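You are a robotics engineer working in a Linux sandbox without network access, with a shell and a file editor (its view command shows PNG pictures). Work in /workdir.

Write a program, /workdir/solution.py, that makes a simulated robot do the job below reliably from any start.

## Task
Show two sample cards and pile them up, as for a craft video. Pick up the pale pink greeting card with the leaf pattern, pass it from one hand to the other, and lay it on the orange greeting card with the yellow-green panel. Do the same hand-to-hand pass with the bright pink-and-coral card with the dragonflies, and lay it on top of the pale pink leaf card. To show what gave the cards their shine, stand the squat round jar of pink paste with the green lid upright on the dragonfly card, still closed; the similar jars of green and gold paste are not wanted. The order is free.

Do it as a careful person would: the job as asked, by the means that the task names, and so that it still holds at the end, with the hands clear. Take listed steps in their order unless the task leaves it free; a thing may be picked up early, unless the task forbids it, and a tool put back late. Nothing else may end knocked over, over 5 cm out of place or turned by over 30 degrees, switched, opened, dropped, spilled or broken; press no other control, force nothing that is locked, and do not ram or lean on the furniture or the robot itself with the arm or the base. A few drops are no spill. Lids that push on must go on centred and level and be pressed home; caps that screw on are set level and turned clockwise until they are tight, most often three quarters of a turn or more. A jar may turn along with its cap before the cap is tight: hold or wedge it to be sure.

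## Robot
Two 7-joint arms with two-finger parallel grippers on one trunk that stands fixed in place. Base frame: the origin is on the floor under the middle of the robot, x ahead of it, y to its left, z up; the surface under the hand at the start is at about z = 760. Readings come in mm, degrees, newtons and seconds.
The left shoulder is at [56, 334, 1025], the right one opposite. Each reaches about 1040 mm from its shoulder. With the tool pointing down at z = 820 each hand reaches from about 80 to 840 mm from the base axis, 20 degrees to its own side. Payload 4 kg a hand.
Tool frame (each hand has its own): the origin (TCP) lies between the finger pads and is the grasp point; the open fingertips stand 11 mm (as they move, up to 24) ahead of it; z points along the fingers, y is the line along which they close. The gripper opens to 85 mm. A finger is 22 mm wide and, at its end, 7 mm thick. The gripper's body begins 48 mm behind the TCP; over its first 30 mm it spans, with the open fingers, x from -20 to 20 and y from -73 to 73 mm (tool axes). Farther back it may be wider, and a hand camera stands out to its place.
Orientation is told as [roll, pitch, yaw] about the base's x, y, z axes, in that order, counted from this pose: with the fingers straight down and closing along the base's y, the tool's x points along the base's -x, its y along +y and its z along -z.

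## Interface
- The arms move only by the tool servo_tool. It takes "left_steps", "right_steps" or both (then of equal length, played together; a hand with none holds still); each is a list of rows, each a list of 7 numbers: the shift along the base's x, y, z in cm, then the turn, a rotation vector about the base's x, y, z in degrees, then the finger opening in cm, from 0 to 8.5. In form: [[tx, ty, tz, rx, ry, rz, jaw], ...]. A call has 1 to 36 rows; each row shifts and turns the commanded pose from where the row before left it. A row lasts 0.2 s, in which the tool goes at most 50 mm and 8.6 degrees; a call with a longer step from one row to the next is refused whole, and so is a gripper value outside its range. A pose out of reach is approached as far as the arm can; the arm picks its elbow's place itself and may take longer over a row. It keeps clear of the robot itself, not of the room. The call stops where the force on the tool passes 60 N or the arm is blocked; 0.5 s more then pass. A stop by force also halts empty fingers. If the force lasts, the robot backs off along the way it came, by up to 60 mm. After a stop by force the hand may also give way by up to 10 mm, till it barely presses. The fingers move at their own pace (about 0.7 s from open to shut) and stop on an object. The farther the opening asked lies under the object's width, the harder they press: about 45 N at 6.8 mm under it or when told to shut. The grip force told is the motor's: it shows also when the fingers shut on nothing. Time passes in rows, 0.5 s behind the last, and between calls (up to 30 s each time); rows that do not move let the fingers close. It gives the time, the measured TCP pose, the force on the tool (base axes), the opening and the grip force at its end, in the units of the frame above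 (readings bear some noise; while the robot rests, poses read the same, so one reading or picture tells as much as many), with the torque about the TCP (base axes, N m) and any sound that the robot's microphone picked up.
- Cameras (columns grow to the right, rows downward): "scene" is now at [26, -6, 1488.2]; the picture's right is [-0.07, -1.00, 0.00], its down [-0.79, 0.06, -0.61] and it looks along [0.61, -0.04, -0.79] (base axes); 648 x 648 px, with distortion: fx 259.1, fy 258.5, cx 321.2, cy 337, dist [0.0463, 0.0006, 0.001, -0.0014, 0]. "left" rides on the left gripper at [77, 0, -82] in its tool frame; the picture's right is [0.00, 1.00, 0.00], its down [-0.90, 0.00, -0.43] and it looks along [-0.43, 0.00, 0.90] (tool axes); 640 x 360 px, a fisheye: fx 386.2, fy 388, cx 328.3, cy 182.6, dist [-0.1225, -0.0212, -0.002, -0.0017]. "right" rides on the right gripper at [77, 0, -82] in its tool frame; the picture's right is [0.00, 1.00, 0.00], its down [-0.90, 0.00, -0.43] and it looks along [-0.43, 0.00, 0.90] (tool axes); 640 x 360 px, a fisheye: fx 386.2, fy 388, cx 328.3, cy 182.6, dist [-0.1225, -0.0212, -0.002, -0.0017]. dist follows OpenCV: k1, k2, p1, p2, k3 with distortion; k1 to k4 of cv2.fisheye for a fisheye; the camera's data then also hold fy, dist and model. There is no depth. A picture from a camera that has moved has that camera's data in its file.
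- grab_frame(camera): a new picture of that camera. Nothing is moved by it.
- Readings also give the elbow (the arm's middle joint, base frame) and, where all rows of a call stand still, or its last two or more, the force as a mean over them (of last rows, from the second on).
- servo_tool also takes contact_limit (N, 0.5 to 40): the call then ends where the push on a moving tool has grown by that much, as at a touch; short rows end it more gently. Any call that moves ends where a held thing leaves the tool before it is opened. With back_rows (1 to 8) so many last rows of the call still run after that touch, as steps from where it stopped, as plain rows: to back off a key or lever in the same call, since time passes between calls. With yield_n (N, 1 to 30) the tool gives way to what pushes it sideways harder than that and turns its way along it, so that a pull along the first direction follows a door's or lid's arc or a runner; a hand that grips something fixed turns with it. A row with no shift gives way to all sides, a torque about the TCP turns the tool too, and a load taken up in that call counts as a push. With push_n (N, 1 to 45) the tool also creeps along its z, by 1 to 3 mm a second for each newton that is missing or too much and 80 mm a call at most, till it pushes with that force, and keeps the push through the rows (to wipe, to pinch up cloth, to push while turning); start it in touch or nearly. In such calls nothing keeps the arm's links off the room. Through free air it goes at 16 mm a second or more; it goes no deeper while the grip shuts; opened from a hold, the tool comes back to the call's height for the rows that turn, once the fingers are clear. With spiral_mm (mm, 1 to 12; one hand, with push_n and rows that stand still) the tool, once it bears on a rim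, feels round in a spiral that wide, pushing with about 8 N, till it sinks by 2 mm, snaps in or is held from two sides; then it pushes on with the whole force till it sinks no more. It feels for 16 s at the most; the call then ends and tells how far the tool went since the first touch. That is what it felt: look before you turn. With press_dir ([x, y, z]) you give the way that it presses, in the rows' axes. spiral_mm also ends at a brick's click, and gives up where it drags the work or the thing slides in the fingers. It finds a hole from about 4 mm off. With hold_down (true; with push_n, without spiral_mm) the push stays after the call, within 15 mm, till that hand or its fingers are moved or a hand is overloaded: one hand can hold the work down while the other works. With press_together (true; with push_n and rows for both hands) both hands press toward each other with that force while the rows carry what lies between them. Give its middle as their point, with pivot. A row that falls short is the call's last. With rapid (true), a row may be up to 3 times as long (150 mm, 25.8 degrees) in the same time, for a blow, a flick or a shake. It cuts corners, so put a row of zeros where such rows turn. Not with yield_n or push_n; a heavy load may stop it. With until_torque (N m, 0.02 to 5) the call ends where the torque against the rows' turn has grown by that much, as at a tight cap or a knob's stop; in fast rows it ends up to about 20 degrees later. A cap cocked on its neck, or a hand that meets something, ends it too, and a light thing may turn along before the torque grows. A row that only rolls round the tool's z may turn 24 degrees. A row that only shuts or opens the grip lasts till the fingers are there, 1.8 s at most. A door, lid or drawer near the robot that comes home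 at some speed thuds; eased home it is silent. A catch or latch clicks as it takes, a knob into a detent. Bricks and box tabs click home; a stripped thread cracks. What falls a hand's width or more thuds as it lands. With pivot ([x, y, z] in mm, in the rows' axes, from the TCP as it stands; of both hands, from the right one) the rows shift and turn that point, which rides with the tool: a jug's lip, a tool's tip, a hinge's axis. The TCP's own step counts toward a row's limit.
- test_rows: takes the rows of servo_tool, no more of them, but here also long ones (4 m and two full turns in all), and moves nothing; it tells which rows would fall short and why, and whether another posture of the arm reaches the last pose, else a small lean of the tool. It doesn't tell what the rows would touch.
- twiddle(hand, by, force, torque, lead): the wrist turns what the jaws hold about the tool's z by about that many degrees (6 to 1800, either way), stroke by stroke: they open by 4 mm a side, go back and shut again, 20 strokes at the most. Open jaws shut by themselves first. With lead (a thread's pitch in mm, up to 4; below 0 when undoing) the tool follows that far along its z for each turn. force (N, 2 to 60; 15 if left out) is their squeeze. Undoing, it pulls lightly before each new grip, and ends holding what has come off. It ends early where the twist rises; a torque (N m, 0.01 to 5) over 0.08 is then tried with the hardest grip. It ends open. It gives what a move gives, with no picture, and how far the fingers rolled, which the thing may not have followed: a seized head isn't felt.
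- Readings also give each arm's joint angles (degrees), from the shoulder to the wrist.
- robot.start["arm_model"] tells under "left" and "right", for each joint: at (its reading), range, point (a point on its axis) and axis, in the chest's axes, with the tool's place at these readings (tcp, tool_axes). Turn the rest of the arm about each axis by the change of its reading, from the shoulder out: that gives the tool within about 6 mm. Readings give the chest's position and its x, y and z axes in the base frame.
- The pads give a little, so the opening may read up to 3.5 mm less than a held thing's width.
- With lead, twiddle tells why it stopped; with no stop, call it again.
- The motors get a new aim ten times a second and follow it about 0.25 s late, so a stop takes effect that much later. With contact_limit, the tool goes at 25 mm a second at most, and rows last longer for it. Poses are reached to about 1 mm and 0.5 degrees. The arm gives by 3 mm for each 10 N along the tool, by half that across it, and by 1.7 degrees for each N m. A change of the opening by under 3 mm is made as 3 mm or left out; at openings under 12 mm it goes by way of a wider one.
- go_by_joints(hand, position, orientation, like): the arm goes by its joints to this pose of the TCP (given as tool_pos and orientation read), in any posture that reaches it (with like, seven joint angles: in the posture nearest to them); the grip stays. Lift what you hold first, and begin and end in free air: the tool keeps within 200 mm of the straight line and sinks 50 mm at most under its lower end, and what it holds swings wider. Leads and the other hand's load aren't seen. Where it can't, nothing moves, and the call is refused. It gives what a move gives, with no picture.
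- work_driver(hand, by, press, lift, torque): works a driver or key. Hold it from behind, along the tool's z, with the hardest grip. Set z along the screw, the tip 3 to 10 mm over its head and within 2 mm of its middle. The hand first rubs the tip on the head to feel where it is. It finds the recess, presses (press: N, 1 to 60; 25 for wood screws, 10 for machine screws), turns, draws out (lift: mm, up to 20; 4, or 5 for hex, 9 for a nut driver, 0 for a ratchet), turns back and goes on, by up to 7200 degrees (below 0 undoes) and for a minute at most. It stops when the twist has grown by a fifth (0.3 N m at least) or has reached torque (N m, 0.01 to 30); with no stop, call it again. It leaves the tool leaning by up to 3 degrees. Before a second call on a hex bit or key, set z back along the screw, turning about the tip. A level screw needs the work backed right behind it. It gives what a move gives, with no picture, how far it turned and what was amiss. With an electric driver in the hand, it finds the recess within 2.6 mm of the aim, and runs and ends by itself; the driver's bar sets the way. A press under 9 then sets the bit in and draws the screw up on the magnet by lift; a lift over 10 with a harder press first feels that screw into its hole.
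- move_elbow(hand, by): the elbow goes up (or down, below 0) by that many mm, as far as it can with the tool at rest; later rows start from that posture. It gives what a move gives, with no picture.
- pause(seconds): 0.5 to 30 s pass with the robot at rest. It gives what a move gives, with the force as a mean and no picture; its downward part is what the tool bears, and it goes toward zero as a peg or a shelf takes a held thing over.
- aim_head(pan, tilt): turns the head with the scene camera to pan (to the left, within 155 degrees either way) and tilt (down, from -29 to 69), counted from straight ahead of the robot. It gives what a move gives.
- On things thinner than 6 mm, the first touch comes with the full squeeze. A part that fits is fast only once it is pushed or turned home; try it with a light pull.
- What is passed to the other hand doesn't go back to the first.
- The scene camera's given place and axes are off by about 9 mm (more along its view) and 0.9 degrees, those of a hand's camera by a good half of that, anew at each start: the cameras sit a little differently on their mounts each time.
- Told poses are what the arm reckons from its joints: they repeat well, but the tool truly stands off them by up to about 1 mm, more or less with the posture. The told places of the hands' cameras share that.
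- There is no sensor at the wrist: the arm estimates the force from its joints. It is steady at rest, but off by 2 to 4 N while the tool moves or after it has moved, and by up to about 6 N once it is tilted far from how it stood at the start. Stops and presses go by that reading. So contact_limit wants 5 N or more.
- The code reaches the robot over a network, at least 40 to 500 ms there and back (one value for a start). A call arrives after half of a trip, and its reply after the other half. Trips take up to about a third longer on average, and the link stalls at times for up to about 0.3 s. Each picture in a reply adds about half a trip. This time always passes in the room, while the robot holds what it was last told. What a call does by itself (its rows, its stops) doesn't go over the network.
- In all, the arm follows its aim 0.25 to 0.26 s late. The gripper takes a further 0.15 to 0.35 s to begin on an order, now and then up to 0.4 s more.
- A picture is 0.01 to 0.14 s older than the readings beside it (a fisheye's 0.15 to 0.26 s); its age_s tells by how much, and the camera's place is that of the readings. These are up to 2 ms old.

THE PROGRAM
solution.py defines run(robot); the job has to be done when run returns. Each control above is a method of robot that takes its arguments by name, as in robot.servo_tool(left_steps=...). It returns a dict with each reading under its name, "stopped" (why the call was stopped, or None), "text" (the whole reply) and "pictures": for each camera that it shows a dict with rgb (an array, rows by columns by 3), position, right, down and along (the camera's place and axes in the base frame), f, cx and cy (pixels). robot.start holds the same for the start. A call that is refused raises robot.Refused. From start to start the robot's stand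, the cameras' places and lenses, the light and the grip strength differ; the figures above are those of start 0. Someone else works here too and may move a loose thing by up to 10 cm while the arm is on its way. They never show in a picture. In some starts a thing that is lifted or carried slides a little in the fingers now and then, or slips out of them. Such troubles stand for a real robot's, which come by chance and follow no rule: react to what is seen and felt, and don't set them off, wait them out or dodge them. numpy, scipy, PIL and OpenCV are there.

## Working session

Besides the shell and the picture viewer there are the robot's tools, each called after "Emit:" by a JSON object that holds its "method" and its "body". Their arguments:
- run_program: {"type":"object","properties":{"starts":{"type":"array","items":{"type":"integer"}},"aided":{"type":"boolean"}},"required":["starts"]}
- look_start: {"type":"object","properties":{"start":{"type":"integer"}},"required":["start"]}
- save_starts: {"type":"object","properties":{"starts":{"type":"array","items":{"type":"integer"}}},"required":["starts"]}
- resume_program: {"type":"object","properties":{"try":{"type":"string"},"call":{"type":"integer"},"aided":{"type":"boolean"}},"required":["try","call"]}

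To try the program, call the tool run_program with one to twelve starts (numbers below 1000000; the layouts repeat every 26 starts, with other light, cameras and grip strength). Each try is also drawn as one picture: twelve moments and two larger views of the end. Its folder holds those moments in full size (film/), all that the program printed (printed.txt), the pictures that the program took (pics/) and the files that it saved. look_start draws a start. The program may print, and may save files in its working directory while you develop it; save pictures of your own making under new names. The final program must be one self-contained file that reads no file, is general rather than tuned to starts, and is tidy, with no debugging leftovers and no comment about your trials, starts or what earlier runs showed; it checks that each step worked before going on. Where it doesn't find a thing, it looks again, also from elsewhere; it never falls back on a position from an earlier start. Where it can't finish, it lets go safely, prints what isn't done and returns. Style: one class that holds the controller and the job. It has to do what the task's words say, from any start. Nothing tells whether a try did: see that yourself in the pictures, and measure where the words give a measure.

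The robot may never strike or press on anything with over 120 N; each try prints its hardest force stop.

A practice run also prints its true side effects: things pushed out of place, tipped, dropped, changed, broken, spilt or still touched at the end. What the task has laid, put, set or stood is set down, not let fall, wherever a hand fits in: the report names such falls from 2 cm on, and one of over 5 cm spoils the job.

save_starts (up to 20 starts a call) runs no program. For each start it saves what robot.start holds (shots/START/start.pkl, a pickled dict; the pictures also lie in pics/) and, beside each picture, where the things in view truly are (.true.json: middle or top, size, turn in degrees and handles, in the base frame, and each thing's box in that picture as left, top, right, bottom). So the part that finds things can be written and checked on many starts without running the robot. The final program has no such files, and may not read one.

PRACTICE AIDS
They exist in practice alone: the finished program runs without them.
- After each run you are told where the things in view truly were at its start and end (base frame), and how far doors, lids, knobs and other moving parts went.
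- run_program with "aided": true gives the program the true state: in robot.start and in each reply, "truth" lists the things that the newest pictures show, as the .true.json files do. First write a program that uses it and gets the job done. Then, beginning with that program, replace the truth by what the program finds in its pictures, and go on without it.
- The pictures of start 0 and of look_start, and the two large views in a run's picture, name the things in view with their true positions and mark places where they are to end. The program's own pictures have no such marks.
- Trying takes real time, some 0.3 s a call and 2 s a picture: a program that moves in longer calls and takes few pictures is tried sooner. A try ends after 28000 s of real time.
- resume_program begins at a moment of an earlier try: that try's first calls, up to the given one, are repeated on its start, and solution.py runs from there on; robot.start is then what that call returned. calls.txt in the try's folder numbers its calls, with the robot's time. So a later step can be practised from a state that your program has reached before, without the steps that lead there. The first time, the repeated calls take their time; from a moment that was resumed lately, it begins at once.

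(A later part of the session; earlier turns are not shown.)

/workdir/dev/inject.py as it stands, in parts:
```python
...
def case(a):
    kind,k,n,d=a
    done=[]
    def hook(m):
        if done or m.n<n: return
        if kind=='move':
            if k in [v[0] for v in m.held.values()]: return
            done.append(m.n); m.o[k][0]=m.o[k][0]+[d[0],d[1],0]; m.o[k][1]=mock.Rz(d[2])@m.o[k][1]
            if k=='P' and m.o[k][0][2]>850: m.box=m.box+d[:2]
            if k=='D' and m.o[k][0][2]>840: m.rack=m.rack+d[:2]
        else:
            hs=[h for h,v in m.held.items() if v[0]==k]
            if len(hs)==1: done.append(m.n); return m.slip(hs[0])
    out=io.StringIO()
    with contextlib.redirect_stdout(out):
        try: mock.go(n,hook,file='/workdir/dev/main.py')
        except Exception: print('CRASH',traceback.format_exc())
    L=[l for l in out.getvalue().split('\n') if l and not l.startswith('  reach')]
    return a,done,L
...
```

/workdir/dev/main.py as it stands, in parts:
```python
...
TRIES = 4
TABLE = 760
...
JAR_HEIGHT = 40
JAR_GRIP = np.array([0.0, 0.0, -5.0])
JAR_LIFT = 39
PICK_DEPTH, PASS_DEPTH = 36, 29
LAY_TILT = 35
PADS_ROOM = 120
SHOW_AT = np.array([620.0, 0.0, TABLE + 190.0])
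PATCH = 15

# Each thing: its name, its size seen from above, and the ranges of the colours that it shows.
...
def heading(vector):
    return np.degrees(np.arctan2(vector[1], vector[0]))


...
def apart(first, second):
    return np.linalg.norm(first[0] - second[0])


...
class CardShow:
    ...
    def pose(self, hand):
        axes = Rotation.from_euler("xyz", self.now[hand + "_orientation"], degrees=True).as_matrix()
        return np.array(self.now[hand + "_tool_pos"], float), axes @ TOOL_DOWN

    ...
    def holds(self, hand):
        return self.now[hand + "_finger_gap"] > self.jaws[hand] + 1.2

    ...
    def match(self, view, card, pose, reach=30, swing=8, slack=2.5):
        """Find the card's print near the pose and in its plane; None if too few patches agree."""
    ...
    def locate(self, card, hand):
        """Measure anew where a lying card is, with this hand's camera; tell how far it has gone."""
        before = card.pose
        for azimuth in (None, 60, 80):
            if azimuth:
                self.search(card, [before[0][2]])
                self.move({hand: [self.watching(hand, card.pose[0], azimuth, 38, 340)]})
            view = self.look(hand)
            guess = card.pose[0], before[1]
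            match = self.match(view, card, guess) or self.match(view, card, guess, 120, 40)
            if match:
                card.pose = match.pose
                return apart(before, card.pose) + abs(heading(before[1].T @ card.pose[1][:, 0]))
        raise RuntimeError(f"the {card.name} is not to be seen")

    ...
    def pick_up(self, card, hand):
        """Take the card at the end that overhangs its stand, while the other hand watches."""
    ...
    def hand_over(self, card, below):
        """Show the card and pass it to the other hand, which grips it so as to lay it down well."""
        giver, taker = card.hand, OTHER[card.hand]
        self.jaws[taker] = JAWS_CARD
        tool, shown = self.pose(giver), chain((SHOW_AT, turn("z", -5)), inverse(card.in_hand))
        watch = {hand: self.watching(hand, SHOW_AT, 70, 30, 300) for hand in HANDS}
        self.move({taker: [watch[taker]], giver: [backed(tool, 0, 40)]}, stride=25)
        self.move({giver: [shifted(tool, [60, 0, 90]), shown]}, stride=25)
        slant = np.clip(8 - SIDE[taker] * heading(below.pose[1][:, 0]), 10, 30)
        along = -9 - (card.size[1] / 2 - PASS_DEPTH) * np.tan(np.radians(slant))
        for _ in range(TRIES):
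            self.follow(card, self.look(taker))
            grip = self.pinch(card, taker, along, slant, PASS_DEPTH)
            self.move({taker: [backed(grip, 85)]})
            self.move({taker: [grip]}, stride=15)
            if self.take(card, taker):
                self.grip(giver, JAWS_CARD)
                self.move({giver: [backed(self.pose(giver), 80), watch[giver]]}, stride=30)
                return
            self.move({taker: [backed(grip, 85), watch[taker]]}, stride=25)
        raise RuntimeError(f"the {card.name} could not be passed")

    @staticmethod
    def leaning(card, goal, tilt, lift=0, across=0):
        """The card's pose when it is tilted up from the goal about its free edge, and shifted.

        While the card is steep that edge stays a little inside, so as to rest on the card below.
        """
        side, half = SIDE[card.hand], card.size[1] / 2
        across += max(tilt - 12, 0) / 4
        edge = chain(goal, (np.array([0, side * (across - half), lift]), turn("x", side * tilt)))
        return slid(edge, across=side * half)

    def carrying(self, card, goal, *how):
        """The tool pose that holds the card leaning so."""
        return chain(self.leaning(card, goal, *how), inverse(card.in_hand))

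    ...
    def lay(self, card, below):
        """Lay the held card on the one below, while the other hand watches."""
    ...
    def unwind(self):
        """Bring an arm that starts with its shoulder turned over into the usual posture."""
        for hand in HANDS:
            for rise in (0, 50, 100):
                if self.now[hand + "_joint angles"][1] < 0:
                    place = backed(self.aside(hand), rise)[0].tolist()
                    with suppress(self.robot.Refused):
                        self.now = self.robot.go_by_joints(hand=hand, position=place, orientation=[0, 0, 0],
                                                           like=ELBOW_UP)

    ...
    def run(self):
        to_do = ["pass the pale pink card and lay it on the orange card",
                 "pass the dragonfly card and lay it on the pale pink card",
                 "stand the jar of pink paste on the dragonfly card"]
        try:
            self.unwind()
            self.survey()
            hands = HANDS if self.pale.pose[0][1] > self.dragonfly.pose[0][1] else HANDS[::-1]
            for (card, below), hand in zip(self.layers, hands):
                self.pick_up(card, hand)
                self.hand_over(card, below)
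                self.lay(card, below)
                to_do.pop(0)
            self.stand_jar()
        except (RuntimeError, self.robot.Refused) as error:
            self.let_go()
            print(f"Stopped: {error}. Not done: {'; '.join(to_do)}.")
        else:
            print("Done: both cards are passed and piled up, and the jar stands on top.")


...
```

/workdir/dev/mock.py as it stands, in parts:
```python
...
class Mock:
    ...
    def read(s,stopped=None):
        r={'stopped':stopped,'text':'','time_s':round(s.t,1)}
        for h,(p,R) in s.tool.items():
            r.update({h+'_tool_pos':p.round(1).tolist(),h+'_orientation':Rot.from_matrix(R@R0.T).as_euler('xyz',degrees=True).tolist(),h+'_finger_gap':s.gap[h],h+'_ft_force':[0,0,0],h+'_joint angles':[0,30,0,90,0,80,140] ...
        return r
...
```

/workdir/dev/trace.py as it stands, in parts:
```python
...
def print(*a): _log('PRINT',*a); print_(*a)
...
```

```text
truly, parts that move: pale pink greeting card front turns from 0 (shut) to 178 (open) degrees: -0 at the start, -0 to -0 on the way, -0 at the end; dragonfly greeting card front turns from 0 (shut) to 178 (open) degrees: -0 at the start, -0 to -0 on the way, -0 at the end; leaf folder flap turns from 0 (shut) to 178 (open) degrees: -0 at the start, -0 to -0 on the way, -0 at the end; orange card flap turns from 0 (shut) to 178 (open) degrees: -0 at the start, -0 to -0 on the way, -0 at the end; punch lever turns from 0 (shut) to 15 (open) degrees: -0 at the start, -0 to -0 on the way, -0 at the end; flower folder flap turns from 0 (shut) to 178 (open) degrees: -0 at the start, -0 to -0 on the way, -0 at the end
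Done: both cards are passed and piled up, and the jar stands on top.

start 131: the program ran to its end; ended at 168 s after 91 calls; force stops 0; side effects: none; picture: runs/022_start131/film.png
truly, at the start (base frame, mm): pale pink greeting card middle [450.0, -150.0, 857.0], turned -90.0 degrees; orange greeting card middle [727.0, 12.0, 767.0], turned -111.0 degrees; dragonfly greeting card middle [483.0, 83.0, 847.0], turned -90.0 degrees; pink mousse jar middle [857.0, -109.0, 784.0], turned -88.0 degrees; pale pink greeting card front middle [450.0, -150.0, 859.0], turned to -0.0 degrees (shut 0.0, open 178.0); dragonfly greeting card front middle [483.0, 83.0, 849.0], turned to -0.0 degrees (shut 0.0, open 178.0); gift box middle [480.0, -150.0, 808.0], turned -90.0 degrees; wooden card rack middle [480.0, 100.0, 803.0], turned -90.0 degrees; yellow blending tool middle [610.0, -255.0, 796.0], turned -90.0 degrees; pink dye pad lid middle [639.0, -107.0, 778.0], turned -66.0 degrees; coral dye pad lid middle [656.0, -144.0, 778.0], turned -66.0 degrees; pink dye ink pad middle [639.0, -107.0, 773.0], turned -66.0 degrees; wooden stamp middle [585.0, -355.0, 772.0], turned -82.0 degrees; pink blending tool middle [680.0, -255.0, 796.0], turned -90.0 degrees; wooden stamp middle [650.0, -340.0, 772.0], turned -96.0 degrees; yellow pigment pad lid middle [770.0, -118.0, 815.0], turned -119.0 degrees
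truly, at the end (base frame, mm): pale pink greeting card middle [736.0, 28.0, 769.0], turned -109.0 degrees; orange greeting card middle [727.0, 12.0, 767.0], turned -111.0 degrees; dragonfly greeting card middle [738.0, 20.0, 772.0], turned -108.0 degrees; pink mousse jar middle [739.0, 21.0, 792.0], turned -88.0 degrees; pink blending tool middle [680.0, -255.0, 796.0], turned -90.0 degrees; yellow blending tool middle [610.0, -255.0, 796.0], turned -90.0 degrees; coral dye pad lid middle [656.0, -144.0, 778.0], turned -66.0 degrees; yellow pigment pad lid middle [770.0, -118.0, 815.0], turned -119.0 degrees; white blending tool middle [750.0, -252.0, 796.0], turned -90.0 degrees; pink dye pad lid middle [639.0, -107.0, 778.0], turned -66.0 degrees; yellow pigment ink pad middle [770.0, -118.0, 809.0], turned -119.0 degrees; pink dye ink pad middle [639.0, -107.0, 773.0], turned -66.0 degrees; red pigment pad lid middle [770.0, -116.0, 797.0], turned -114.0 degrees; red pigment ink pad middle [770.0, -116.0, 791.0], turned -114.0 degrees; green pigment pad lid middle [768.0, -113.0, 779.0], turned -112.0 degrees; wooden stamp middle [650.0, -340.0, 772.0], turned -96.0 degrees
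truly, parts that move: pale pink greeting card front turns from 0 (shut) to 178 (open) degrees: -0 at the start, -0 to -0 on the way, -0 at the end; dragonfly greeting card front turns from 0 (shut) to 178 (open) degrees: -0 at the start, -0 to -0 on the way, -0 at the end; leaf folder flap turns from 0 (shut) to 178 (open) degrees: -0 at the start, -0 to -0 on the way, -0 at the end; orange card flap turns from 0 (shut) to 178 (open) degrees: -0 at the start, -0 to -0 on the way, -0 at the end; punch lever turns from 0 (shut) to 15 (open) degrees: -0 at the start, -0 to -0 on the way, -0 at the end; flower folder flap turns from 0 (shut) to 178 (open) degrees: -0 at the start, -0 to -0 on the way, -0 at the end
Done: both cards are passed and piled up, and the jar stands on top.

start 133: the program ran to its end; ended at 166 s after 92 calls; force stops 0; side effects: none; picture: runs/022_start133/film.png
truly, at the start (base frame, mm): pale pink greeting card middle [500.0, -50.0, 857.0], turned -90.0 degrees; orange greeting card middle [777.0, 112.0, 767.0], turned -111.0 degrees; dragonfly greeting card middle [533.0, 183.0, 847.0], turned -90.0 degrees; pink mousse jar middle [907.0, -9.0, 784.0], turned -88.0 degrees; dragonfly greeting card front middle [533.0, 183.0, 849.0], turned to -0.0 degrees (shut 0.0, open 178.0); pale pink greeting card front middle [500.0, -50.0, 859.0], turned to -0.0 degrees (shut 0.0, open 178.0); wooden card rack middle [530.0, 200.0, 803.0], turned -90.0 degrees; gift box middle [530.0, -50.0, 808.0], turned -90.0 degrees; yellow blending tool middle [660.0, -155.0, 796.0], turned -90.0 degrees; wooden stamp middle [635.0, -255.0, 772.0], turned -82.0 degrees; orange card flap middle [735.0, 125.0, 768.0], turned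 to -0.0 degrees (shut 0.0, open 178.0); pink dye pad lid middle [689.0, -7.0, 778.0], turned -66.0 degrees; coral dye pad lid middle [706.0, -44.0, 778.0], turned -66.0 degrees; pink dye ink pad middle [689.0, -7.0, 773.0], turned -66.0 degrees; coral dye ink pad middle [706.0, -44.0, 773.0], turned -66.0 degrees; pink blending tool middle [730.0, -155.0, 796.0], turned -90.0 degrees
truly, at the end (base frame, mm): pale pink greeting card middle [784.0, 126.0, 769.0], turned -109.0 degrees; orange greeting card middle [777.0, 112.0, 767.0], turned -111.0 degrees; dragonfly greeting card middle [785.0, 119.0, 772.0], turned -109.0 degrees; pink mousse jar middle [783.0, 119.0, 792.0], turned -88.0 degrees; wooden stamp middle [635.0, -255.0, 772.0], turned -82.0 degrees; wooden card rack middle [530.0, 200.0, 803.0], turned -90.0 degrees; pink mousse lid middle [784.0, 119.0, 808.0], turned -88.0 degrees; orange card flap middle [735.0, 125.0, 768.0], turned to -0.0 degrees (shut 0.0, open 178.0); yellow blending tool middle [660.0, -155.0, 796.0], turned -90.0 degrees; wooden stamp middle [700.0, -240.0, 772.0], turned -96.0 degrees; pale pink greeting card front middle [784.0, 126.0, 771.0], turned to -0.0 degrees (shut 0.0, open 178.0); dragonfly greeting card front middle [785.0, 119.0, 773.0], turned to -0.0 degrees (shut 0.0, open 178.0); glass craft mat middle [795.0, 198.0, 763.0], turned -90.0 degrees; cream card panel middle [695.0, -385.0, 760.0], turned -87.0 degrees; gift box middle [530.0, -50.0, 809.0], turned -90.0 degrees; pink blending tool middle [730.0, -155.0, 796.0], turned -90.0 degrees
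truly, parts that move: dragonfly greeting card front turns from 0 (shut) to 178 (open) degrees: -0 at the start, -0 to -0 on the way, -0 at the end; pale pink greeting card front turns from 0 (shut) to 178 (open) degrees: -0 at the start, -0 to -0 on the way, -0 at the end; orange card flap turns from 0 (shut) to 178 (open) degrees: -0 at the start, -0 to -0 on the way, -0 at the end; leaf folder flap turns from 0 (shut) to 178 (open) degrees: -0 at the start, -0 to -0 on the way, -0 at the end; punch lever turns from 0 (shut) to 15 (open) degrees: -0 at the start, -0 to -0 on the way, -0 at the end; flower folder flap turns from 0 (shut) to 178 (open) degrees: -0 at the start, -0 to -0 on the way, -0 at the end
Done: both cards are passed and piled up, and the jar stands on top.

start 134: the program ran to its end; ended at 153 s after 91 calls; force stops 0; side effects: none; picture: runs/022_start134/film.png
truly, at the start (base frame, mm): pale pink greeting card middle [450.0, -150.0, 857.0], turned -90.0 degrees; orange greeting card middle [727.0, 12.0, 767.0], turned -111.0 degrees; dragonfly greeting card middle [483.0, 82.0, 847.0], turned -90.0 degrees; pink mousse jar middle [857.0, -109.0, 784.0], turned -88.0 degrees; dragonfly greeting card front middle [483.0, 82.0, 849.0], turned to -0.0 degrees (shut 0.0, open 178.0); wooden card rack middle [480.0, 100.0, 803.0], turned -90.0 degrees; pale pink greeting card front middle [450.0, -150.0, 859.0], turned to -0.0 degrees (shut 0.0, open 178.0); orange card flap middle [685.0, 25.0, 768.0], turned to -0.0 degrees (shut 0.0, open 178.0); gift box middle [480.0, -150.0, 808.0], turned -90.0 degrees; yellow blending tool middle [610.0, -255.0, 796.0], turned -90.0 degrees; glass craft mat middle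 [745.0, 97.0, 763.0], turned -90.0 degrees; wooden stamp middle [585.0, -355.0, 772.0], turned -82.0 degrees; pink dye pad lid middle [639.0, -107.0, 778.0], turned -66.0 degrees; pink dye ink pad middle [639.0, -107.0, 773.0], turned -66.0 degrees; pink blending tool middle [680.0, -255.0, 796.0], turned -90.0 degrees; wooden stamp middle [650.0, -340.0, 772.0], turned -96.0 degrees
truly, at the end (base frame, mm): pale pink greeting card middle [734.0, 26.0, 769.0], turned -108.0 degrees; orange greeting card middle [727.0, 12.0, 767.0], turned -111.0 degrees; dragonfly greeting card middle [736.0, 21.0, 772.0], turned -108.0 degrees; pink mousse jar middle [737.0, 22.0, 792.0], turned -88.0 degrees; pink blending tool middle [680.0, -255.0, 796.0], turned -90.0 degrees; yellow blending tool middle [610.0, -255.0, 796.0], turned -90.0 degrees; coral dye pad lid middle [656.0, -144.0, 778.0], turned -66.0 degrees; yellow pigment pad lid middle [769.0, -118.0, 815.0], turned -119.0 degrees; white blending tool middle [750.0, -252.0, 796.0], turned -90.0 degrees; pink dye pad lid middle [639.0, -107.0, 778.0], turned -66.0 degrees; yellow pigment ink pad middle [769.0, -118.0, 809.0], turned -119.0 degrees; pink dye ink pad middle [639.0, -107.0, 773.0], turned -66.0 degrees; red pigment pad lid middle [770.0, -116.0, 797.0], turned -114.0 degrees; red pigment ink pad middle [770.0, -116.0, 791.0], turned -114.0 degrees; green pigment pad lid middle [768.0, -113.0, 779.0], turned -112.0 degrees; wooden stamp middle [650.0, -340.0, 772.0], turned -96.0 degrees
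truly, parts that move: dragonfly greeting card front turns from 0 (shut) to 178 (open) degrees: -0 at the start, -0 to -0 on the way, -0 at the end; pale pink greeting card front turns from 0 (shut) to 178 (open) degrees: -0 at the start, -0 to -0 on the way, -0 at the end; orange card flap turns from 0 (shut) to 178 (open) degrees: -0 at the start, -0 to -0 on the way, -0 at the end; leaf folder flap turns from 0 (shut) to 178 (open) degrees: -0 at the start, -0 to -0 on the way, -0 at the end; punch lever turns from 0 (shut) to 15 (open) degrees: -0 at the start, -0 to -0 on the way, -0 at the end; flower folder flap turns from 0 (shut) to 178 (open) degrees: -0 at the start, -0 to -0 on the way, -0 at the end
Done: both cards are passed and piled up, and the jar stands on top.

start 136: the program ran to its end; ended at 176 s after 92 calls; force stops 0; side effects: none; picture: runs/022_start136/film.png
truly, at the start (base frame, mm): pale pink greeting card middle [500.0, -50.0, 857.0], turned -90.0 degrees; orange greeting card middle [777.0, 112.0, 767.0], turned -111.0 degrees; dragonfly greeting card middle [533.0, 182.0, 847.0], turned -90.0 degrees; pink mousse jar middle [907.0, -9.0, 784.0], turned -88.0 degrees; dragonfly greeting card front middle [533.0, 182.0, 849.0], turned to -0.0 degrees (shut 0.0, open 178.0); pale pink greeting card front middle [500.0, -50.0, 859.0], turned to -0.0 degrees (shut 0.0, open 178.0); wooden card rack middle [530.0, 200.0, 803.0], turned -90.0 degrees; gift box middle [530.0, -50.0, 808.0], turned -90.0 degrees; wooden stamp middle [635.0, -255.0, 772.0], turned -82.0 degrees; yellow blending tool middle [660.0, -155.0, 796.0], turned -90.0 degrees; wooden stamp middle [700.0, -240.0, 772.0], turned -96.0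 degrees; pink blending tool middle [730.0, -155.0, 796.0], turned -90.0 degrees; coral dye pad lid middle [706.0, -44.0, 778.0], turned -66.0 degrees; cream card panel middle [695.0, -385.0, 760.0], turned -87.0 degrees; pink dye pad lid middle [689.0, -7.0, 778.0], turned -66.0 degrees; pink dye ink pad middle [689.0, -7.0, 773.0], turned -66.0 degrees
truly, at the end (base frame, mm): pale pink greeting card middle [786.0, 126.0, 769.0], turned -109.0 degrees; orange greeting card middle [777.0, 112.0, 767.0], turned -111.0 degrees; dragonfly greeting card middle [787.0, 120.0, 772.0], turned -110.0 degrees; pink mousse jar middle [786.0, 119.0, 792.0], turned -88.0 degrees; wooden stamp middle [635.0, -255.0, 772.0], turned -82.0 degrees; wooden card rack middle [530.0, 200.0, 803.0], turned -90.0 degrees; pink mousse lid middle [786.0, 119.0, 808.0], turned -88.0 degrees; orange card flap middle [735.0, 125.0, 768.0], turned to -0.0 degrees (shut 0.0, open 178.0); yellow blending tool middle [660.0, -155.0, 796.0], turned -90.0 degrees; wooden stamp middle [700.0, -240.0, 772.0], turned -96.0 degrees; pale pink greeting card front middle [786.0, 126.0, 771.0], turned to -0.0 degrees (shut 0.0, open 178.0); dragonfly greeting card front middle [787.0, 120.0, 773.0], turned to -0.0 degrees (shut 0.0, open 178.0); glass craft mat middle [795.0, 197.0, 763.0], turned -90.0 degrees; cream card panel middle [695.0, -385.0, 760.0], turned -87.0 degrees; gift box middle [530.0, -50.0, 809.0], turned -90.0 degrees; pink blending tool middle [730.0, -155.0, 796.0], turned -90.0 degrees
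truly, parts that move: dragonfly greeting card front turns from 0 (shut) to 178 (open) degrees: -0 at the start, -0 to -0 on the way, -0 at the end; pale pink greeting card front turns from 0 (shut) to 178 (open) degrees: -0 at the start, -0 to -0 on the way, -0 at the end; leaf folder flap turns from 0 (shut) to 178 (open) degrees: -0 at the start, -0 to -0 on the way, -0 at the end; orange card flap turns from 0 (shut) to 178 (open) degrees: -0 at the start, -0 to -0 on the way, -0 at the end; punch lever turns from 0 (shut) to 15 (open) degrees: -0 at the start, -0 to -0 on the way, -0 at the end; flower folder flap turns from 0 (shut) to 178 (open) degrees: -0 at the start, -0 to -0 on the way, -0 at the end
Done: both cards are passed and piled up, and the jar stands on top.

start 137: the program ran to its end; ended at 165 s after 91 calls; force stops 0; side effects: none; picture: runs/022_start137/film.png
truly, at the start (base frame, mm): pale pink greeting card middle [450.0, -150.0, 857.0], turned -90.0 degrees; orange greeting card middle [727.0, 12.0, 767.0], turned -111.0 degrees; dragonfly greeting card middle [483.0, 82.0, 847.0], turned -90.0 degrees; pink mousse jar middle [857.0, -109.0, 784.0], turned -88.0 degrees; pale pink greeting card front middle [450.0, -150.0, 859.0], turned to -0.0 degrees (shut 0.0, open 178.0); dragonfly greeting card front middle [483.0, 82.0, 849.0], turned to -0.0 degrees (shut 0.0, open 178.0); wooden card rack middle [480.0, 100.0, 803.0], turned -90.0 degrees; gift box middle [480.0, -150.0, 808.0], turned -90.0 degrees; yellow blending tool middle [610.0, -255.0, 796.0], turned -90.0 degrees; wooden stamp middle [585.0, -355.0, 772.0], turned -82.0 degrees; pink dye pad lid middle [639.0, -107.0, 778.0], turned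 -66.0 degrees; coral dye pad lid middle [656.0, -144.0, 778.0], turned -66.0 degrees; pink blending tool middle [680.0, -255.0, 796.0], turned -90.0 degrees; pink dye ink pad middle [639.0, -107.0, 773.0], turned -66.0 degrees; coral dye ink pad middle [656.0, -144.0, 773.0], turned -66.0 degrees; orange card flap middle [685.0, 25.0, 768.0], turned to -0.0 degrees (shut 0.0, open 178.0)
truly, at the end (base frame, mm): pale pink greeting card middle [736.0, 23.0, 769.0], turned -108.0 degrees; orange greeting card middle [727.0, 12.0, 767.0], turned -111.0 degrees; dragonfly greeting card middle [737.0, 16.0, 772.0], turned -108.0 degrees; pink mousse jar middle [737.0, 15.0, 792.0], turned -88.0 degrees; pink blending tool middle [680.0, -255.0, 796.0], turned -90.0 degrees; yellow blending tool middle [610.0, -255.0, 796.0], turned -90.0 degrees; coral dye pad lid middle [656.0, -144.0, 778.0], turned -66.0 degrees; yellow pigment pad lid middle [769.0, -118.0, 815.0], turned -119.0 degrees; white blending tool middle [750.0, -252.0, 796.0], turned -90.0 degrees; pink dye pad lid middle [639.0, -107.0, 778.0], turned -66.0 degrees; yellow pigment ink pad middle [769.0, -118.0, 809.0], turned -119.0 degrees; pink dye ink pad middle [639.0, -107.0, 773.0], turned -66.0 degrees; red pigment pad lid middle [770.0, -116.0, 797.0], turned -114.0 degrees; red pigment ink pad middle [770.0, -116.0, 791.0], turned -114.0 degrees; green pigment pad lid middle [768.0, -113.0, 779.0], turned -112.0 degrees; wooden stamp middle [650.0, -340.0, 772.0], turned -96.0 degrees
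truly, parts that move: pale pink greeting card front turns from 0 (shut) to 178 (open) degrees: -0 at the start, -0 to -0 on the way, -0 at the end; dragonfly greeting card front turns from 0 (shut) to 178 (open) degrees: -0 at the start, -0 to -0 on the way, -0 at the end; orange card flap turns from 0 (shut) to 178 (open) degrees: -0 at the start, -0 to -0 on the way, -0 at the end; leaf folder flap turns from 0 (shut) to 178 (open) degrees: -0 at the start, -0 to -0 on the way, -0 at the end; punch lever turns from 0 (shut) to 15 (open) degrees: -0 at the start, -0 to -0 on the way, -0 at the end; flower folder flap turns from 0 (shut) to 178 (open) degrees: -0 at the start, -0 to -0 on the way, -0 at the end
Done: both cards are passed and piled up, and the jar stands on top.
```

```bash
cd /workdir; python3 dev/summ.py 022 | grep -v "test left hand would" | cut -c1-210
```

```text
022_start112 rms 0.70 F 6 marg [127, 51, 114, 7, 63, 15, 3]  | p:-1,4,0,1n14 p:1,-4,-3,0n15 p:-2,-6,0,-2n18 d:0,2,0,1n11 p:-2,1,0,2n18 d:-3,0,1,-1n12 d:4,6,0,0n13
022_start113 rms 0.48 F 4 marg [134, 46, 118, 12, 65, 19, 16]  | p:0,1,0,0n16 p:0,-2,-1,0n14 p:2,-2,0,1n19 d:0,0,0,1n8 p:0,-1,0,2n19 d:-1,0,0,-1n9 d:0,-5,0,0n10
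022_start114 rms 0.58 F 6 marg [130, 50, 107, 10, 63, 14, 7]  | p:0,2,0,0n18 p:-1,-2,-1,0n17 p:1,-4,0,1n20 d:0,1,0,0n13 p:0,0,0,2n20 d:-1,0,0,0n12 d:1,-6,0,0n14
      #86 servo 158.5 R[860,-88,840] g54.9 F6 STOP stopped in row 5 (right hand): the held thing left the tool; the commanded pose is now the measured one
022_start115 rms 0.50 F 4 marg [133, 50, 108, 7, 64, 15, 7]  | p:-1,2,0,0n14 p:-1,-3,-2,0n15 p:2,-3,0,2n18 d:-1,-1,0,0n12 p:0,2,0,2n18 d:0,2,-1,-1n12 d:1,-6,0,1n14
022_start116 rms 0.56 F 7 marg [129, 46, 103, 12, 64, 17, 6]  | p:-1,2,0,0n13 p:-8,-8,-8,-6n16 p:0,-2,0,1n17 d:0,0,0,1n10 p:1,1,0,2n15 d:2,7,-5,1n9 d:0,-3,0,0n11
022_start117 rms 0.53 F 5 marg [127, 50, 94, 11, 64, 18, 13]  | p:0,2,0,0n15 p:0,-2,-1,0n15 p:2,-3,0,2n19 d:0,0,0,0n13 p:0,-1,0,2n19 d:-1,0,0,-1n12 d:0,-6,0,0n13
022_start130 rms 0.44 F 6 marg [130, 45, 109, 12, 65, 21, 11]  | p:-1,3,0,0n14 p:-1,-4,-3,0n15 p:1,-2,0,2n18 d:-1,0,0,1n11 p:0,1,0,2n18 d:0,1,-1,0n11 d:1,-7,0,0n12
022_start131 rms 0.48 F 7 marg [127, 50, 128, 10, 62, 15, 4]  | p:-1,3,0,0n14 p:-1,-3,-2,0n14 p:2,0,0,2n19 d:-2,-1,0,0n12 p:2,-2,0,2n19 d:1,2,-1,-1n10 d:1,-7,0,1n12
022_start133 rms 0.41 F 7 marg [133, 46, 114, 11, 64, 18, 7]  | p:0,1,0,0n15 p:-1,-1,-1,0n14 p:2,-2,0,1n19 d:0,0,0,0n9 p:0,0,0,2n19 d:-1,0,0,0n7 d:0,-6,0,0n10
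022_start134 rms 0.54 F 10 marg [129, 50, 101, 11, 62, 15, 10]  | p:0,0,0,0n17 p:1,-2,-1,1n15 p:0,-2,0,2n20 d:0,-2,0,0n14 p:1,0,0,2n19 d:1,5,-3,0n13 d:1,-4,0,0n14
022_start136 rms 0.55 F 6 marg [132, 45, 114, 12, 60, 15, 7]  | p:0,-1,0,0n17 p:0,-1,0,-1n14 p:2,-2,0,2n19 d:0,-1,0,0n11 p:-1,-2,0,2n19 d:-2,1,0,0n12 d:1,-5,0,-1n14
022_start137 rms 0.65 F 4 marg [125, 51, 106, 10, 60, 14, 3]  | p:-1,3,0,2n17 p:0,0,0,-1n16 p:2,-3,0,2n20 d:1,2,0,0n9 p:0,-3,0,2n20 d:-2,2,-1,1n9 d:1,-7,0,0n10
```

```bash
cd /workdir; python3 - <<'E'
import re,glob,numpy as np,collections
S=collections.defaultdict(list)
for f in sorted(glob.glob('runs/019*/log.txt')+glob.glob('runs/02*/log.txt')):
    if '020_start107' in f: continue
    sec='';cam='';k=collections.Counter()
    for l in open(f):
        if l.startswith('=='): sec=' '.join(l.split()[1:3]).replace(' left','').replace(' right','')
        m=re.match(r'#\d+ pic (\w+)',l)
        if m: cam='scene' if m[1]=='scene' else 'hand'
        m=re.match(r'    spot (.*?) (-?\d\.\d\d) ',l)
        if m: key=(sec,'spot',cam,m[1]); k[key]+=1; S[key+(k[key] if 'ink' in m[1] or 'jar' in m[1] else 0,)].append((float(m[2]),f[5:-8]))
        m=re.match(r'    match (.*?) card (\(.*?\)) guess.*-> (None|.* n(\d+))',l)
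        if m: key=(sec,'match',m[1],m[2]); k[key]+=1; S[key+(k[key],)].append((int(m[4] or 0),f[5:-8]))
for k,v in S.items():
    v.sort(); print(*k,'| n',len(v),'min',[x[0] for x in v[:4]],'med',v[len(v)//2][0],v[0][1])
E
sed -n '/== take_jar/,$p' runs/022_start114/log.txt | sed 's/ q\[[^]]*\]//g' | grep -v "match\|test" | cut -c1-130
```

```text
survey spot scene pale pink card 1 | n 29 min [0.69, 0.7, 0.7, 0.7] med 0.72 022_start131
survey spot scene dragonfly card 0 | n 29 min [0.76, 0.77, 0.77, 0.77] med 0.78 020_start105
survey spot scene orange card 0 | n 29 min [0.61, 0.62, 0.63, 0.63] med 0.64 022_start114
survey spot scene jar of pink paste 1 | n 29 min [0.61, 0.65, 0.66, 0.68] med 0.73 019_start6
survey spot hand pale pink card 1 | n 29 min [0.69, 0.69, 0.69, 0.69] med 0.7 019_start6
survey spot hand pale pink card 2 | n 29 min [0.69, 0.69, 0.7, 0.7] med 0.71 021_start54
survey spot hand dragonfly card 0 | n 232 min [0.67, 0.68, 0.68, 0.68] med 0.75 020_start108
survey spot hand pale pink card 3 | n 29 min [0.68, 0.68, 0.68, 0.68] med 0.7 019_start6
survey spot hand pale pink card 4 | n 29 min [0.68, 0.68, 0.68, 0.68] med 0.7 019_start6
survey spot hand orange card 0 | n 174 min [0.62, 0.62, 0.62, 0.62] med 0.65 020_start103
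survey spot hand pale pink card 5 | n 29 min [0.63, 0.63, 0.63, 0.64] med 0.65 019_start7
survey spot hand pale pink card 6 | n 29 min [0.64, 0.64, 0.64, 0.65] med 0.66 020_start110
survey spot hand pale pink card 7 | n 29 min [0.63, 0.64, 0.64, 0.65] med 0.66 021_start107
survey spot hand pale pink card 8 | n 29 min [0.63, 0.64, 0.64, 0.65] med 0.66 021_start107
survey spot hand jar of pink paste 1 | n 29 min [0.82, 0.83, 0.84, 0.84] med 0.84 020_start104
survey spot hand ink pads 1 | n 29 min [0.14, 0.14, 0.15, 0.16] med 0.34 020_start101
survey spot hand ink pads 2 | n 29 min [0.2, 0.29, 0.3, 0.32] med 0.53 020_start104
pick_up pale match pale pink () 1 | n 29 min [17, 17, 17, 18] med 19 020_start108
pick_up pale match pale pink () 2 | n 29 min [17, 17, 17, 18] med 19 020_start108
hand_over pale match pale pink () 1 | n 29 min [13, 13, 14, 14] med 15 020_start109
lay pale match orange () 1 | n 29 min [11, 11, 12, 12] med 15 019_start7
lay pale match pale pink () 1 | n 29 min [13, 13, 14, 14] med 15 019_start22
put_down pale match pale pink () 1 | n 29 min [17, 17, 17, 17] med 19 020_start100
pick_up dragonfly match dragonfly () 1 | n 29 min [9, 9, 10, 10] med 12 019_start7
pick_up dragonfly match dragonfly () 2 | n 29 min [9, 9, 10, 10] med 12 019_start7
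hand_over dragonfly match dragonfly () 1 | n 29 min [8, 9, 9, 9] med 11 022_start113
lay dragonfly match pale pink () 1 | n 29 min [15, 17, 17, 17] med 19 022_start116
lay dragonfly match dragonfly () 1 | n 29 min [7, 8, 9, 9] med 11 022_start133
put_down dragonfly match dragonfly () 1 | n 29 min [10, 10, 10, 10] med 13 019_start7
take_jar match dragonfly (110, 20) 1 | n 29 min [0, 0, 0, 0] med 5 019_start6
take_jar spot hand jar of pink paste 1 | n 29 min [0.84, 0.84, 0.85, 0.85] med 0.85 020_start104
take_jar spot hand jar of pink paste 2 | n 29 min [0.85, 0.85, 0.85, 0.85] med 0.86 019_start6
take_jar match dragonfly (110, 20) 2 | n 29 min [0, 0, 0, 0] med 0 019_start22
take_jar spot hand jar of pink paste 3 | n 29 min [0.82, 0.83, 0.84, 0.84] med 0.85 022_start116
take_jar spot hand jar of pink paste 4 | n 29 min [0.83, 0.84, 0.84, 0.84] med 0.86 022_start116
set_down_jar match dragonfly (110, 20) 1 | n 29 min [0, 0, 0, 0] med 6 019_start7
set_down_jar spot hand jar of pink paste 1 | n 29 min [0.78, 0.79, 0.79, 0.79] med 0.81 020_start104
set_down_jar spot hand jar of pink paste 2 | n 29 min [0.79, 0.8, 0.8, 0.8] med 0.81 020_start104
survey spot hand ink pads 3 | n 15 min [0.18, 0.23, 0.23, 0.23] med 0.26 022_start112
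survey spot hand ink pads 4 | n 15 min [0.21, 0.28, 0.37, 0.39] med 0.43 022_start130
pick_up pale match pale pink () 3 | n 1 min [18] med 18 021_start54
take_jar match dragonfly (110, 20) 3 | n 1 min [5] med 5 022_start114
take_jar spot hand jar of pink paste 5 | n 1 min [0.85] med 0.85 022_start114
take_jar spot hand jar of pink paste 6 | n 1 min [0.86] med 0.86 022_start114
take_jar match dragonfly (110, 20) 4 | n 1 min [0] med 0 022_start114
take_jar spot hand jar of pink paste 7 | n 1 min [0.84] med 0.84 022_start114
take_jar spot hand jar of pink paste 8 | n 1 min [0.84] med 0.84 022_start114
set_down_jar match dragonfly (110, 20) 2 | n 1 min [7] med 7 022_start114
set_down_jar spot hand jar of pink paste 3 | n 1 min [0.8] med 0.8 022_start114
set_down_jar spot hand jar of pink paste 4 | n 1 min [0.8] med 0.8 022_start114
== take_jar right
#80 servo 148.2 R[785,-121,930] g84.8 F3 
#81 pic right
    spot jar of pink paste 0.85 (856.7 -107.5 806.1 y0.0)
    spot jar of pink paste 0.86 (856.6 -107.5 806.1 y0.0)
#82 servo 150.7 R[829,-113,851] g84.8 F4 
#83 pic right
    spot jar of pink paste 0.84 (856.9 -107.6 806.1 y0.0)
    spot jar of pink paste 0.84 (856.9 -107.6 806.1 y0.0)
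#84 servo 154.8 R[857,-108,801] g84.8 F4 
#85 servo 156.9 R[857,-107,802] g68.3 F4 
== carry_jar right
#86 servo 158.5 R[860,-88,840] g54.9 F6 STOP stopped in row 5 (right hand): the held thing left the tool; the commanded pose is no
== set_down_jar right
#87 servo 160.4 R[860,-88,839] g84.8 F5 
#88 servo 163.0 R[790,-103,990] g84.8 F4 
#89 pic right
    spot jar of pink paste 0.86 (856.3 -103.3 806.1 y0.0)
    spot jar of pink paste 0.86 (856.2 -103.3 806.1 y0.0)
== take_jar right
#91 servo 165.4 R[785,-119,930] g84.8 F4 
#92 pic right
    spot jar of pink paste 0.85 (856.7 -103.8 806.1 y0.0)
    spot jar of pink paste 0.86 (856.7 -103.8 806.1 y0.0)
#93 servo 167.8 R[829,-108,851] g84.8 F3 
#94 pic right
    spot jar of pink paste 0.84 (857.1 -104.1 806.1 y0.0)
    spot jar of pink paste 0.84 (857.0 -104.2 806.1 y0.0)
#95 servo 172.0 R[857,-105,800] g84.8 F5 
#96 servo 173.9 R[857,-105,801] g68.0 F5 
== carry_jar right
#97 servo 179.3 R[733,17,840] g68.0 F4 
== set_down_jar right
#98 servo 182.6 R[733,18,809] g68.0 F5 STOP stopped in row 13 (right hand): the force on the tool changed by as much as was asked;
#99 servo 184.3 R[733,17,809] g85.1 F4 
#100 servo 187.1 R[661,2,997] g85.1 F4 
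#101 pic right
    spot jar of pink paste 0.80 (733.0 18.3 813.9 y0.0)
    spot jar of pink paste 0.80 (733.0 18.4 813.9 y0.0)
#102 servo 190.1 R[650,-201,1000] g85.1 F2 
PRINT Done: both cards are passed and piled up, and the jar stands on top.
```

```bash
cd /workdir; for f in runs/01[79]*/log.txt runs/02*/log.txt; do grep -A1 "== set_down_jar" $f | grep servo | tail -1 | sed -E 's/.*[LR]\[[0-9]+,-?[0-9]+,([0-9]+)\].* (F[0-9]+) q[^ ]* ?(STOP)?.*/\1\3/'; done | sort | uniq -c
cp dev/main.py dev/main_v5.py; python3 - <<'E'
s=open('dev/main.py').read()
def rep(a,b):
    global s
    assert s.count(a)==1,(a,s.count(a)); s=s.replace(a,b)
rep('''        raise RuntimeError(f"the {card.name} could not be passed")
''','''        raise RuntimeError(f"the {card.name} could not be passed")

    def fetch(self, card, below, hand):
        """Pick the card up and pass it on; if it slips out, look for it on its stand and begin anew."""
        for _ in range(TRIES):
            self.pick_up(card, hand)
            on_stand = card.pose
            try:
                self.hand_over(card, below)
                return
            except RuntimeError:
                if self.holds(card.hand):
                    raise
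            card.hand, card.pose = None, on_stand
        raise RuntimeError(f"the {card.name} keeps slipping out of the fingers")
''')
rep('''                self.pick_up(card, hand)
                self.hand_over(card, below)
                self.lay(card, below)
''','''                self.fetch(card, below, hand)
                self.lay(card, below)
''')
open('dev/main.py','w').write(s)
E
cd dev; NP=2 OMP_NUM_THREADS=1 python3 inject.py "[('slip','P',13,0),('slip','P',14,0),('slip','P',15,0),('slip','P',19,0),('slip','D',32,0),('slip','D',33,0)]"
```

```text
      1 807STOP
      6 808STOP
     11 809STOP
     12 810STOP
      1 811STOP
      1 817STOP
      1 818STOP
('slip', 'P', 13, 0) [13]
     Done: both cards are passed and piled up, and the jar stands on top.
     END {'P': ([728, 70, 771], -20), 'D': ([734, 85, 773], -20), 'O': ([727, 62, 768], -21), 'J': ([735, 85, 813], 2)} ([]) 61 136
('slip', 'P', 14, 0) [14]
     Done: both cards are passed and piled up, and the jar stands on top.
     END {'P': ([728, 70, 771], -20), 'D': ([734, 84, 773], -20), 'O': ([727, 62, 768], -21), 'J': ([735, 84, 813], 2)} ([]) 63 141
('slip', 'P', 15, 0) [15]
     Stopped: the pale pink card is not to be seen. Not done: pass the pale pink card and lay it on the orange card; pass the dragonfly card and lay it on the pale pink card; stand the jar of pink paste on the dragonfly card.
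     END {'P': ([620, 0, 769], -5), 'D': ([483, 132, 849], 0), 'O': ([727, 62, 768], -21), 'J': ([857, -59, 806], 2)} ([]) 22 49
('slip', 'P', 19, 0) [19]
     Stopped: the pale pink card is not to be seen. Not done: pass the pale pink card and lay it on the orange card; pass the dragonfly card and lay it on the pale pink card; stand the jar of pink paste on the dragonfly card.
     END {'P': ([620, 0, 769], -5), 'D': ([483, 132, 849], 0), 'O': ([727, 62, 768], -21), 'J': ([857, -59, 806], 2)} ([]) 26 56
('slip', 'D', 32, 0) [32]
     Done: both cards are passed and piled up, and the jar stands on top.
     END {'P': ([728, 70, 771], -20), 'D': ([735, 88, 773], -20), 'O': ([727, 62, 768], -21), 'J': ([736, 88, 813], 2)} ([]) 61 136
('slip', 'D', 33, 0) [33]
     Done: both cards are passed and piled up, and the jar stands on top.
     END {'P': ([728, 70, 771], -20), 'D': ([735, 87, 773], -20), 'O': ([727, 62, 768], -21), 'J': ([736, 88, 813], 2)} ([]) 63 141
```

```bash
cd /workdir; for f in runs/01[79]*/log.txt runs/02*/log.txt; do if grep -A1 "== set_down_jar" $f | grep -qE ",81[78]\]"; then echo $f; grep -B4 -A7 "== set_down_jar" $f | sed 's/ q\[[^]]*\]//g' | grep -v match | cut -c1-150; fi; done
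```

```text
runs/017_start54/log.txt
#85 servo 152.9 R[857,-59,800] g85.1 F3 
#86 servo 154.5 R[857,-59,801] g68.5 F2 
== carry_jar right
#87 servo 159.9 R[726,66,838] g68.8 F1 
== set_down_jar right
#88 servo 162.5 R[727,66,817] g68.8 F4 STOP stopped in row 10 (right hand): the force on the tool changed by as much as was asked; the commanded pose 
#89 servo 164.3 R[726,66,817] g85.1 F2 
#90 servo 166.9 R[654,50,995] g85.1 F2 
#91 pic right P[733, 73, 769]y-19t1 O[727, 62, 767]y-21t0 D[731, 62, 772]y-19t1 J[726, 66, 792]y2t1
    spot jar of pink paste 0.81 (726.8 67.3 812.7 y0.0)
    spot jar of pink paste 0.81 (726.7 67.3 812.7 y0.0)
runs/020_start103/log.txt
#84 servo 145.8 R[856,-59,800] g85.2 F2 
#85 servo 147.7 R[856,-59,801] g68.4 F2 
== carry_jar right
#86 servo 152.9 R[736,67,839] g68.8 F3 
== set_down_jar right
#87 servo 155.6 R[736,68,818] g68.8 F2 STOP stopped in row 10 (right hand): the force on the tool changed by as much as was asked; the commanded pose 
#88 servo 157.2 R[736,68,818] g85.2 F2 
#89 servo 159.8 R[665,53,996] g85.2 F3 
#90 pic right
    spot jar of pink paste 0.81 (736.9 68.2 812.9 y0.0)
    spot jar of pink paste 0.81 (736.9 68.1 812.9 y0.0)
```

```bash
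cd /workdir; python3 - <<'E'
s=open('dev/main.py').read()
def rep(a,b):
    global s
    assert s.count(a)==1,(a,s.count(a)); s=s.replace(a,b)
rep('''JAR_GRIP = np.array([0.0, 0.0, -5.0])
JAR_LIFT = 39
PICK_DEPTH, PASS_DEPTH = 36, 29
LAY_TILT = 35
PADS_ROOM = 120
SHOW_AT = np.array([620.0, 0.0, TABLE + 190.0])
PATCH = 15
''','''JAR_GRIP = np.array([0.0, 0.0, -5.0])  # from the middle of the lid's top
JAR_LIFT = 39
PICK_DEPTH, PASS_DEPTH = 36, 29  # how far the fingertips reach over a card's edge
LAY_TILT = 35
PADS_ROOM = 120  # from the middle of the stack of ink pads to the middle line of a card
SHOW_AT = np.array([620.0, 0.0, TABLE + 190.0])
PATCH = 15  # half the width of the patches of print by which a card is followed
''')
rep('"""Bring an arm that starts with its shoulder turned over into the usual posture."""','"""Bring an arm whose shoulder is turned over into the usual posture."""')
rep('''                card.pose = match.pose
                return apart(before, card.pose) + abs(heading(before[1].T @ card.pose[1][:, 0]))
        raise RuntimeError(f"the {card.name} is not to be seen")''','''                card.pose = match.pose
                return apart(before, card.pose) + abs(heading(before[1].T @ card.pose[1][:, 0]))
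        raise RuntimeError(f"the {card.name} does not lie flat on its support")''')
open('dev/main.py','w').write(s)
E
cp dev/main.py solution.py; python3 -m pyflakes solution.py 2>&1 | head; awk 'length>115' solution.py; grep -nE "open\(|truth|pickle|start[0-9 ]|trial|debug" solution.py; wc -l solution.py; cd dev; python3 mock.py
```

```text
python3.13: No module named pyflakes
378:        start = np.r_[self.mounts["left"], self.mounts["right"], [card.pose[0][2] for card in cards]]
652:        start = np.append(place[:2], self.orange.pose[0][2] - CARD_THICK + JAR_HEIGHT + JAR_LIFT) + JAR_GRIP
794 solution.py
Done: both cards are passed and piled up, and the jar stands on top.
END {'P': ([728.0, 70.0, 771.0], -20), 'D': ([735.0, 88.0, 773.0], -20), 'O': ([727.0, 62.0, 768.0], -21), 'J': ([736.0, 88.0, 813.0], 2)} dict_keys([]) 57 131
```

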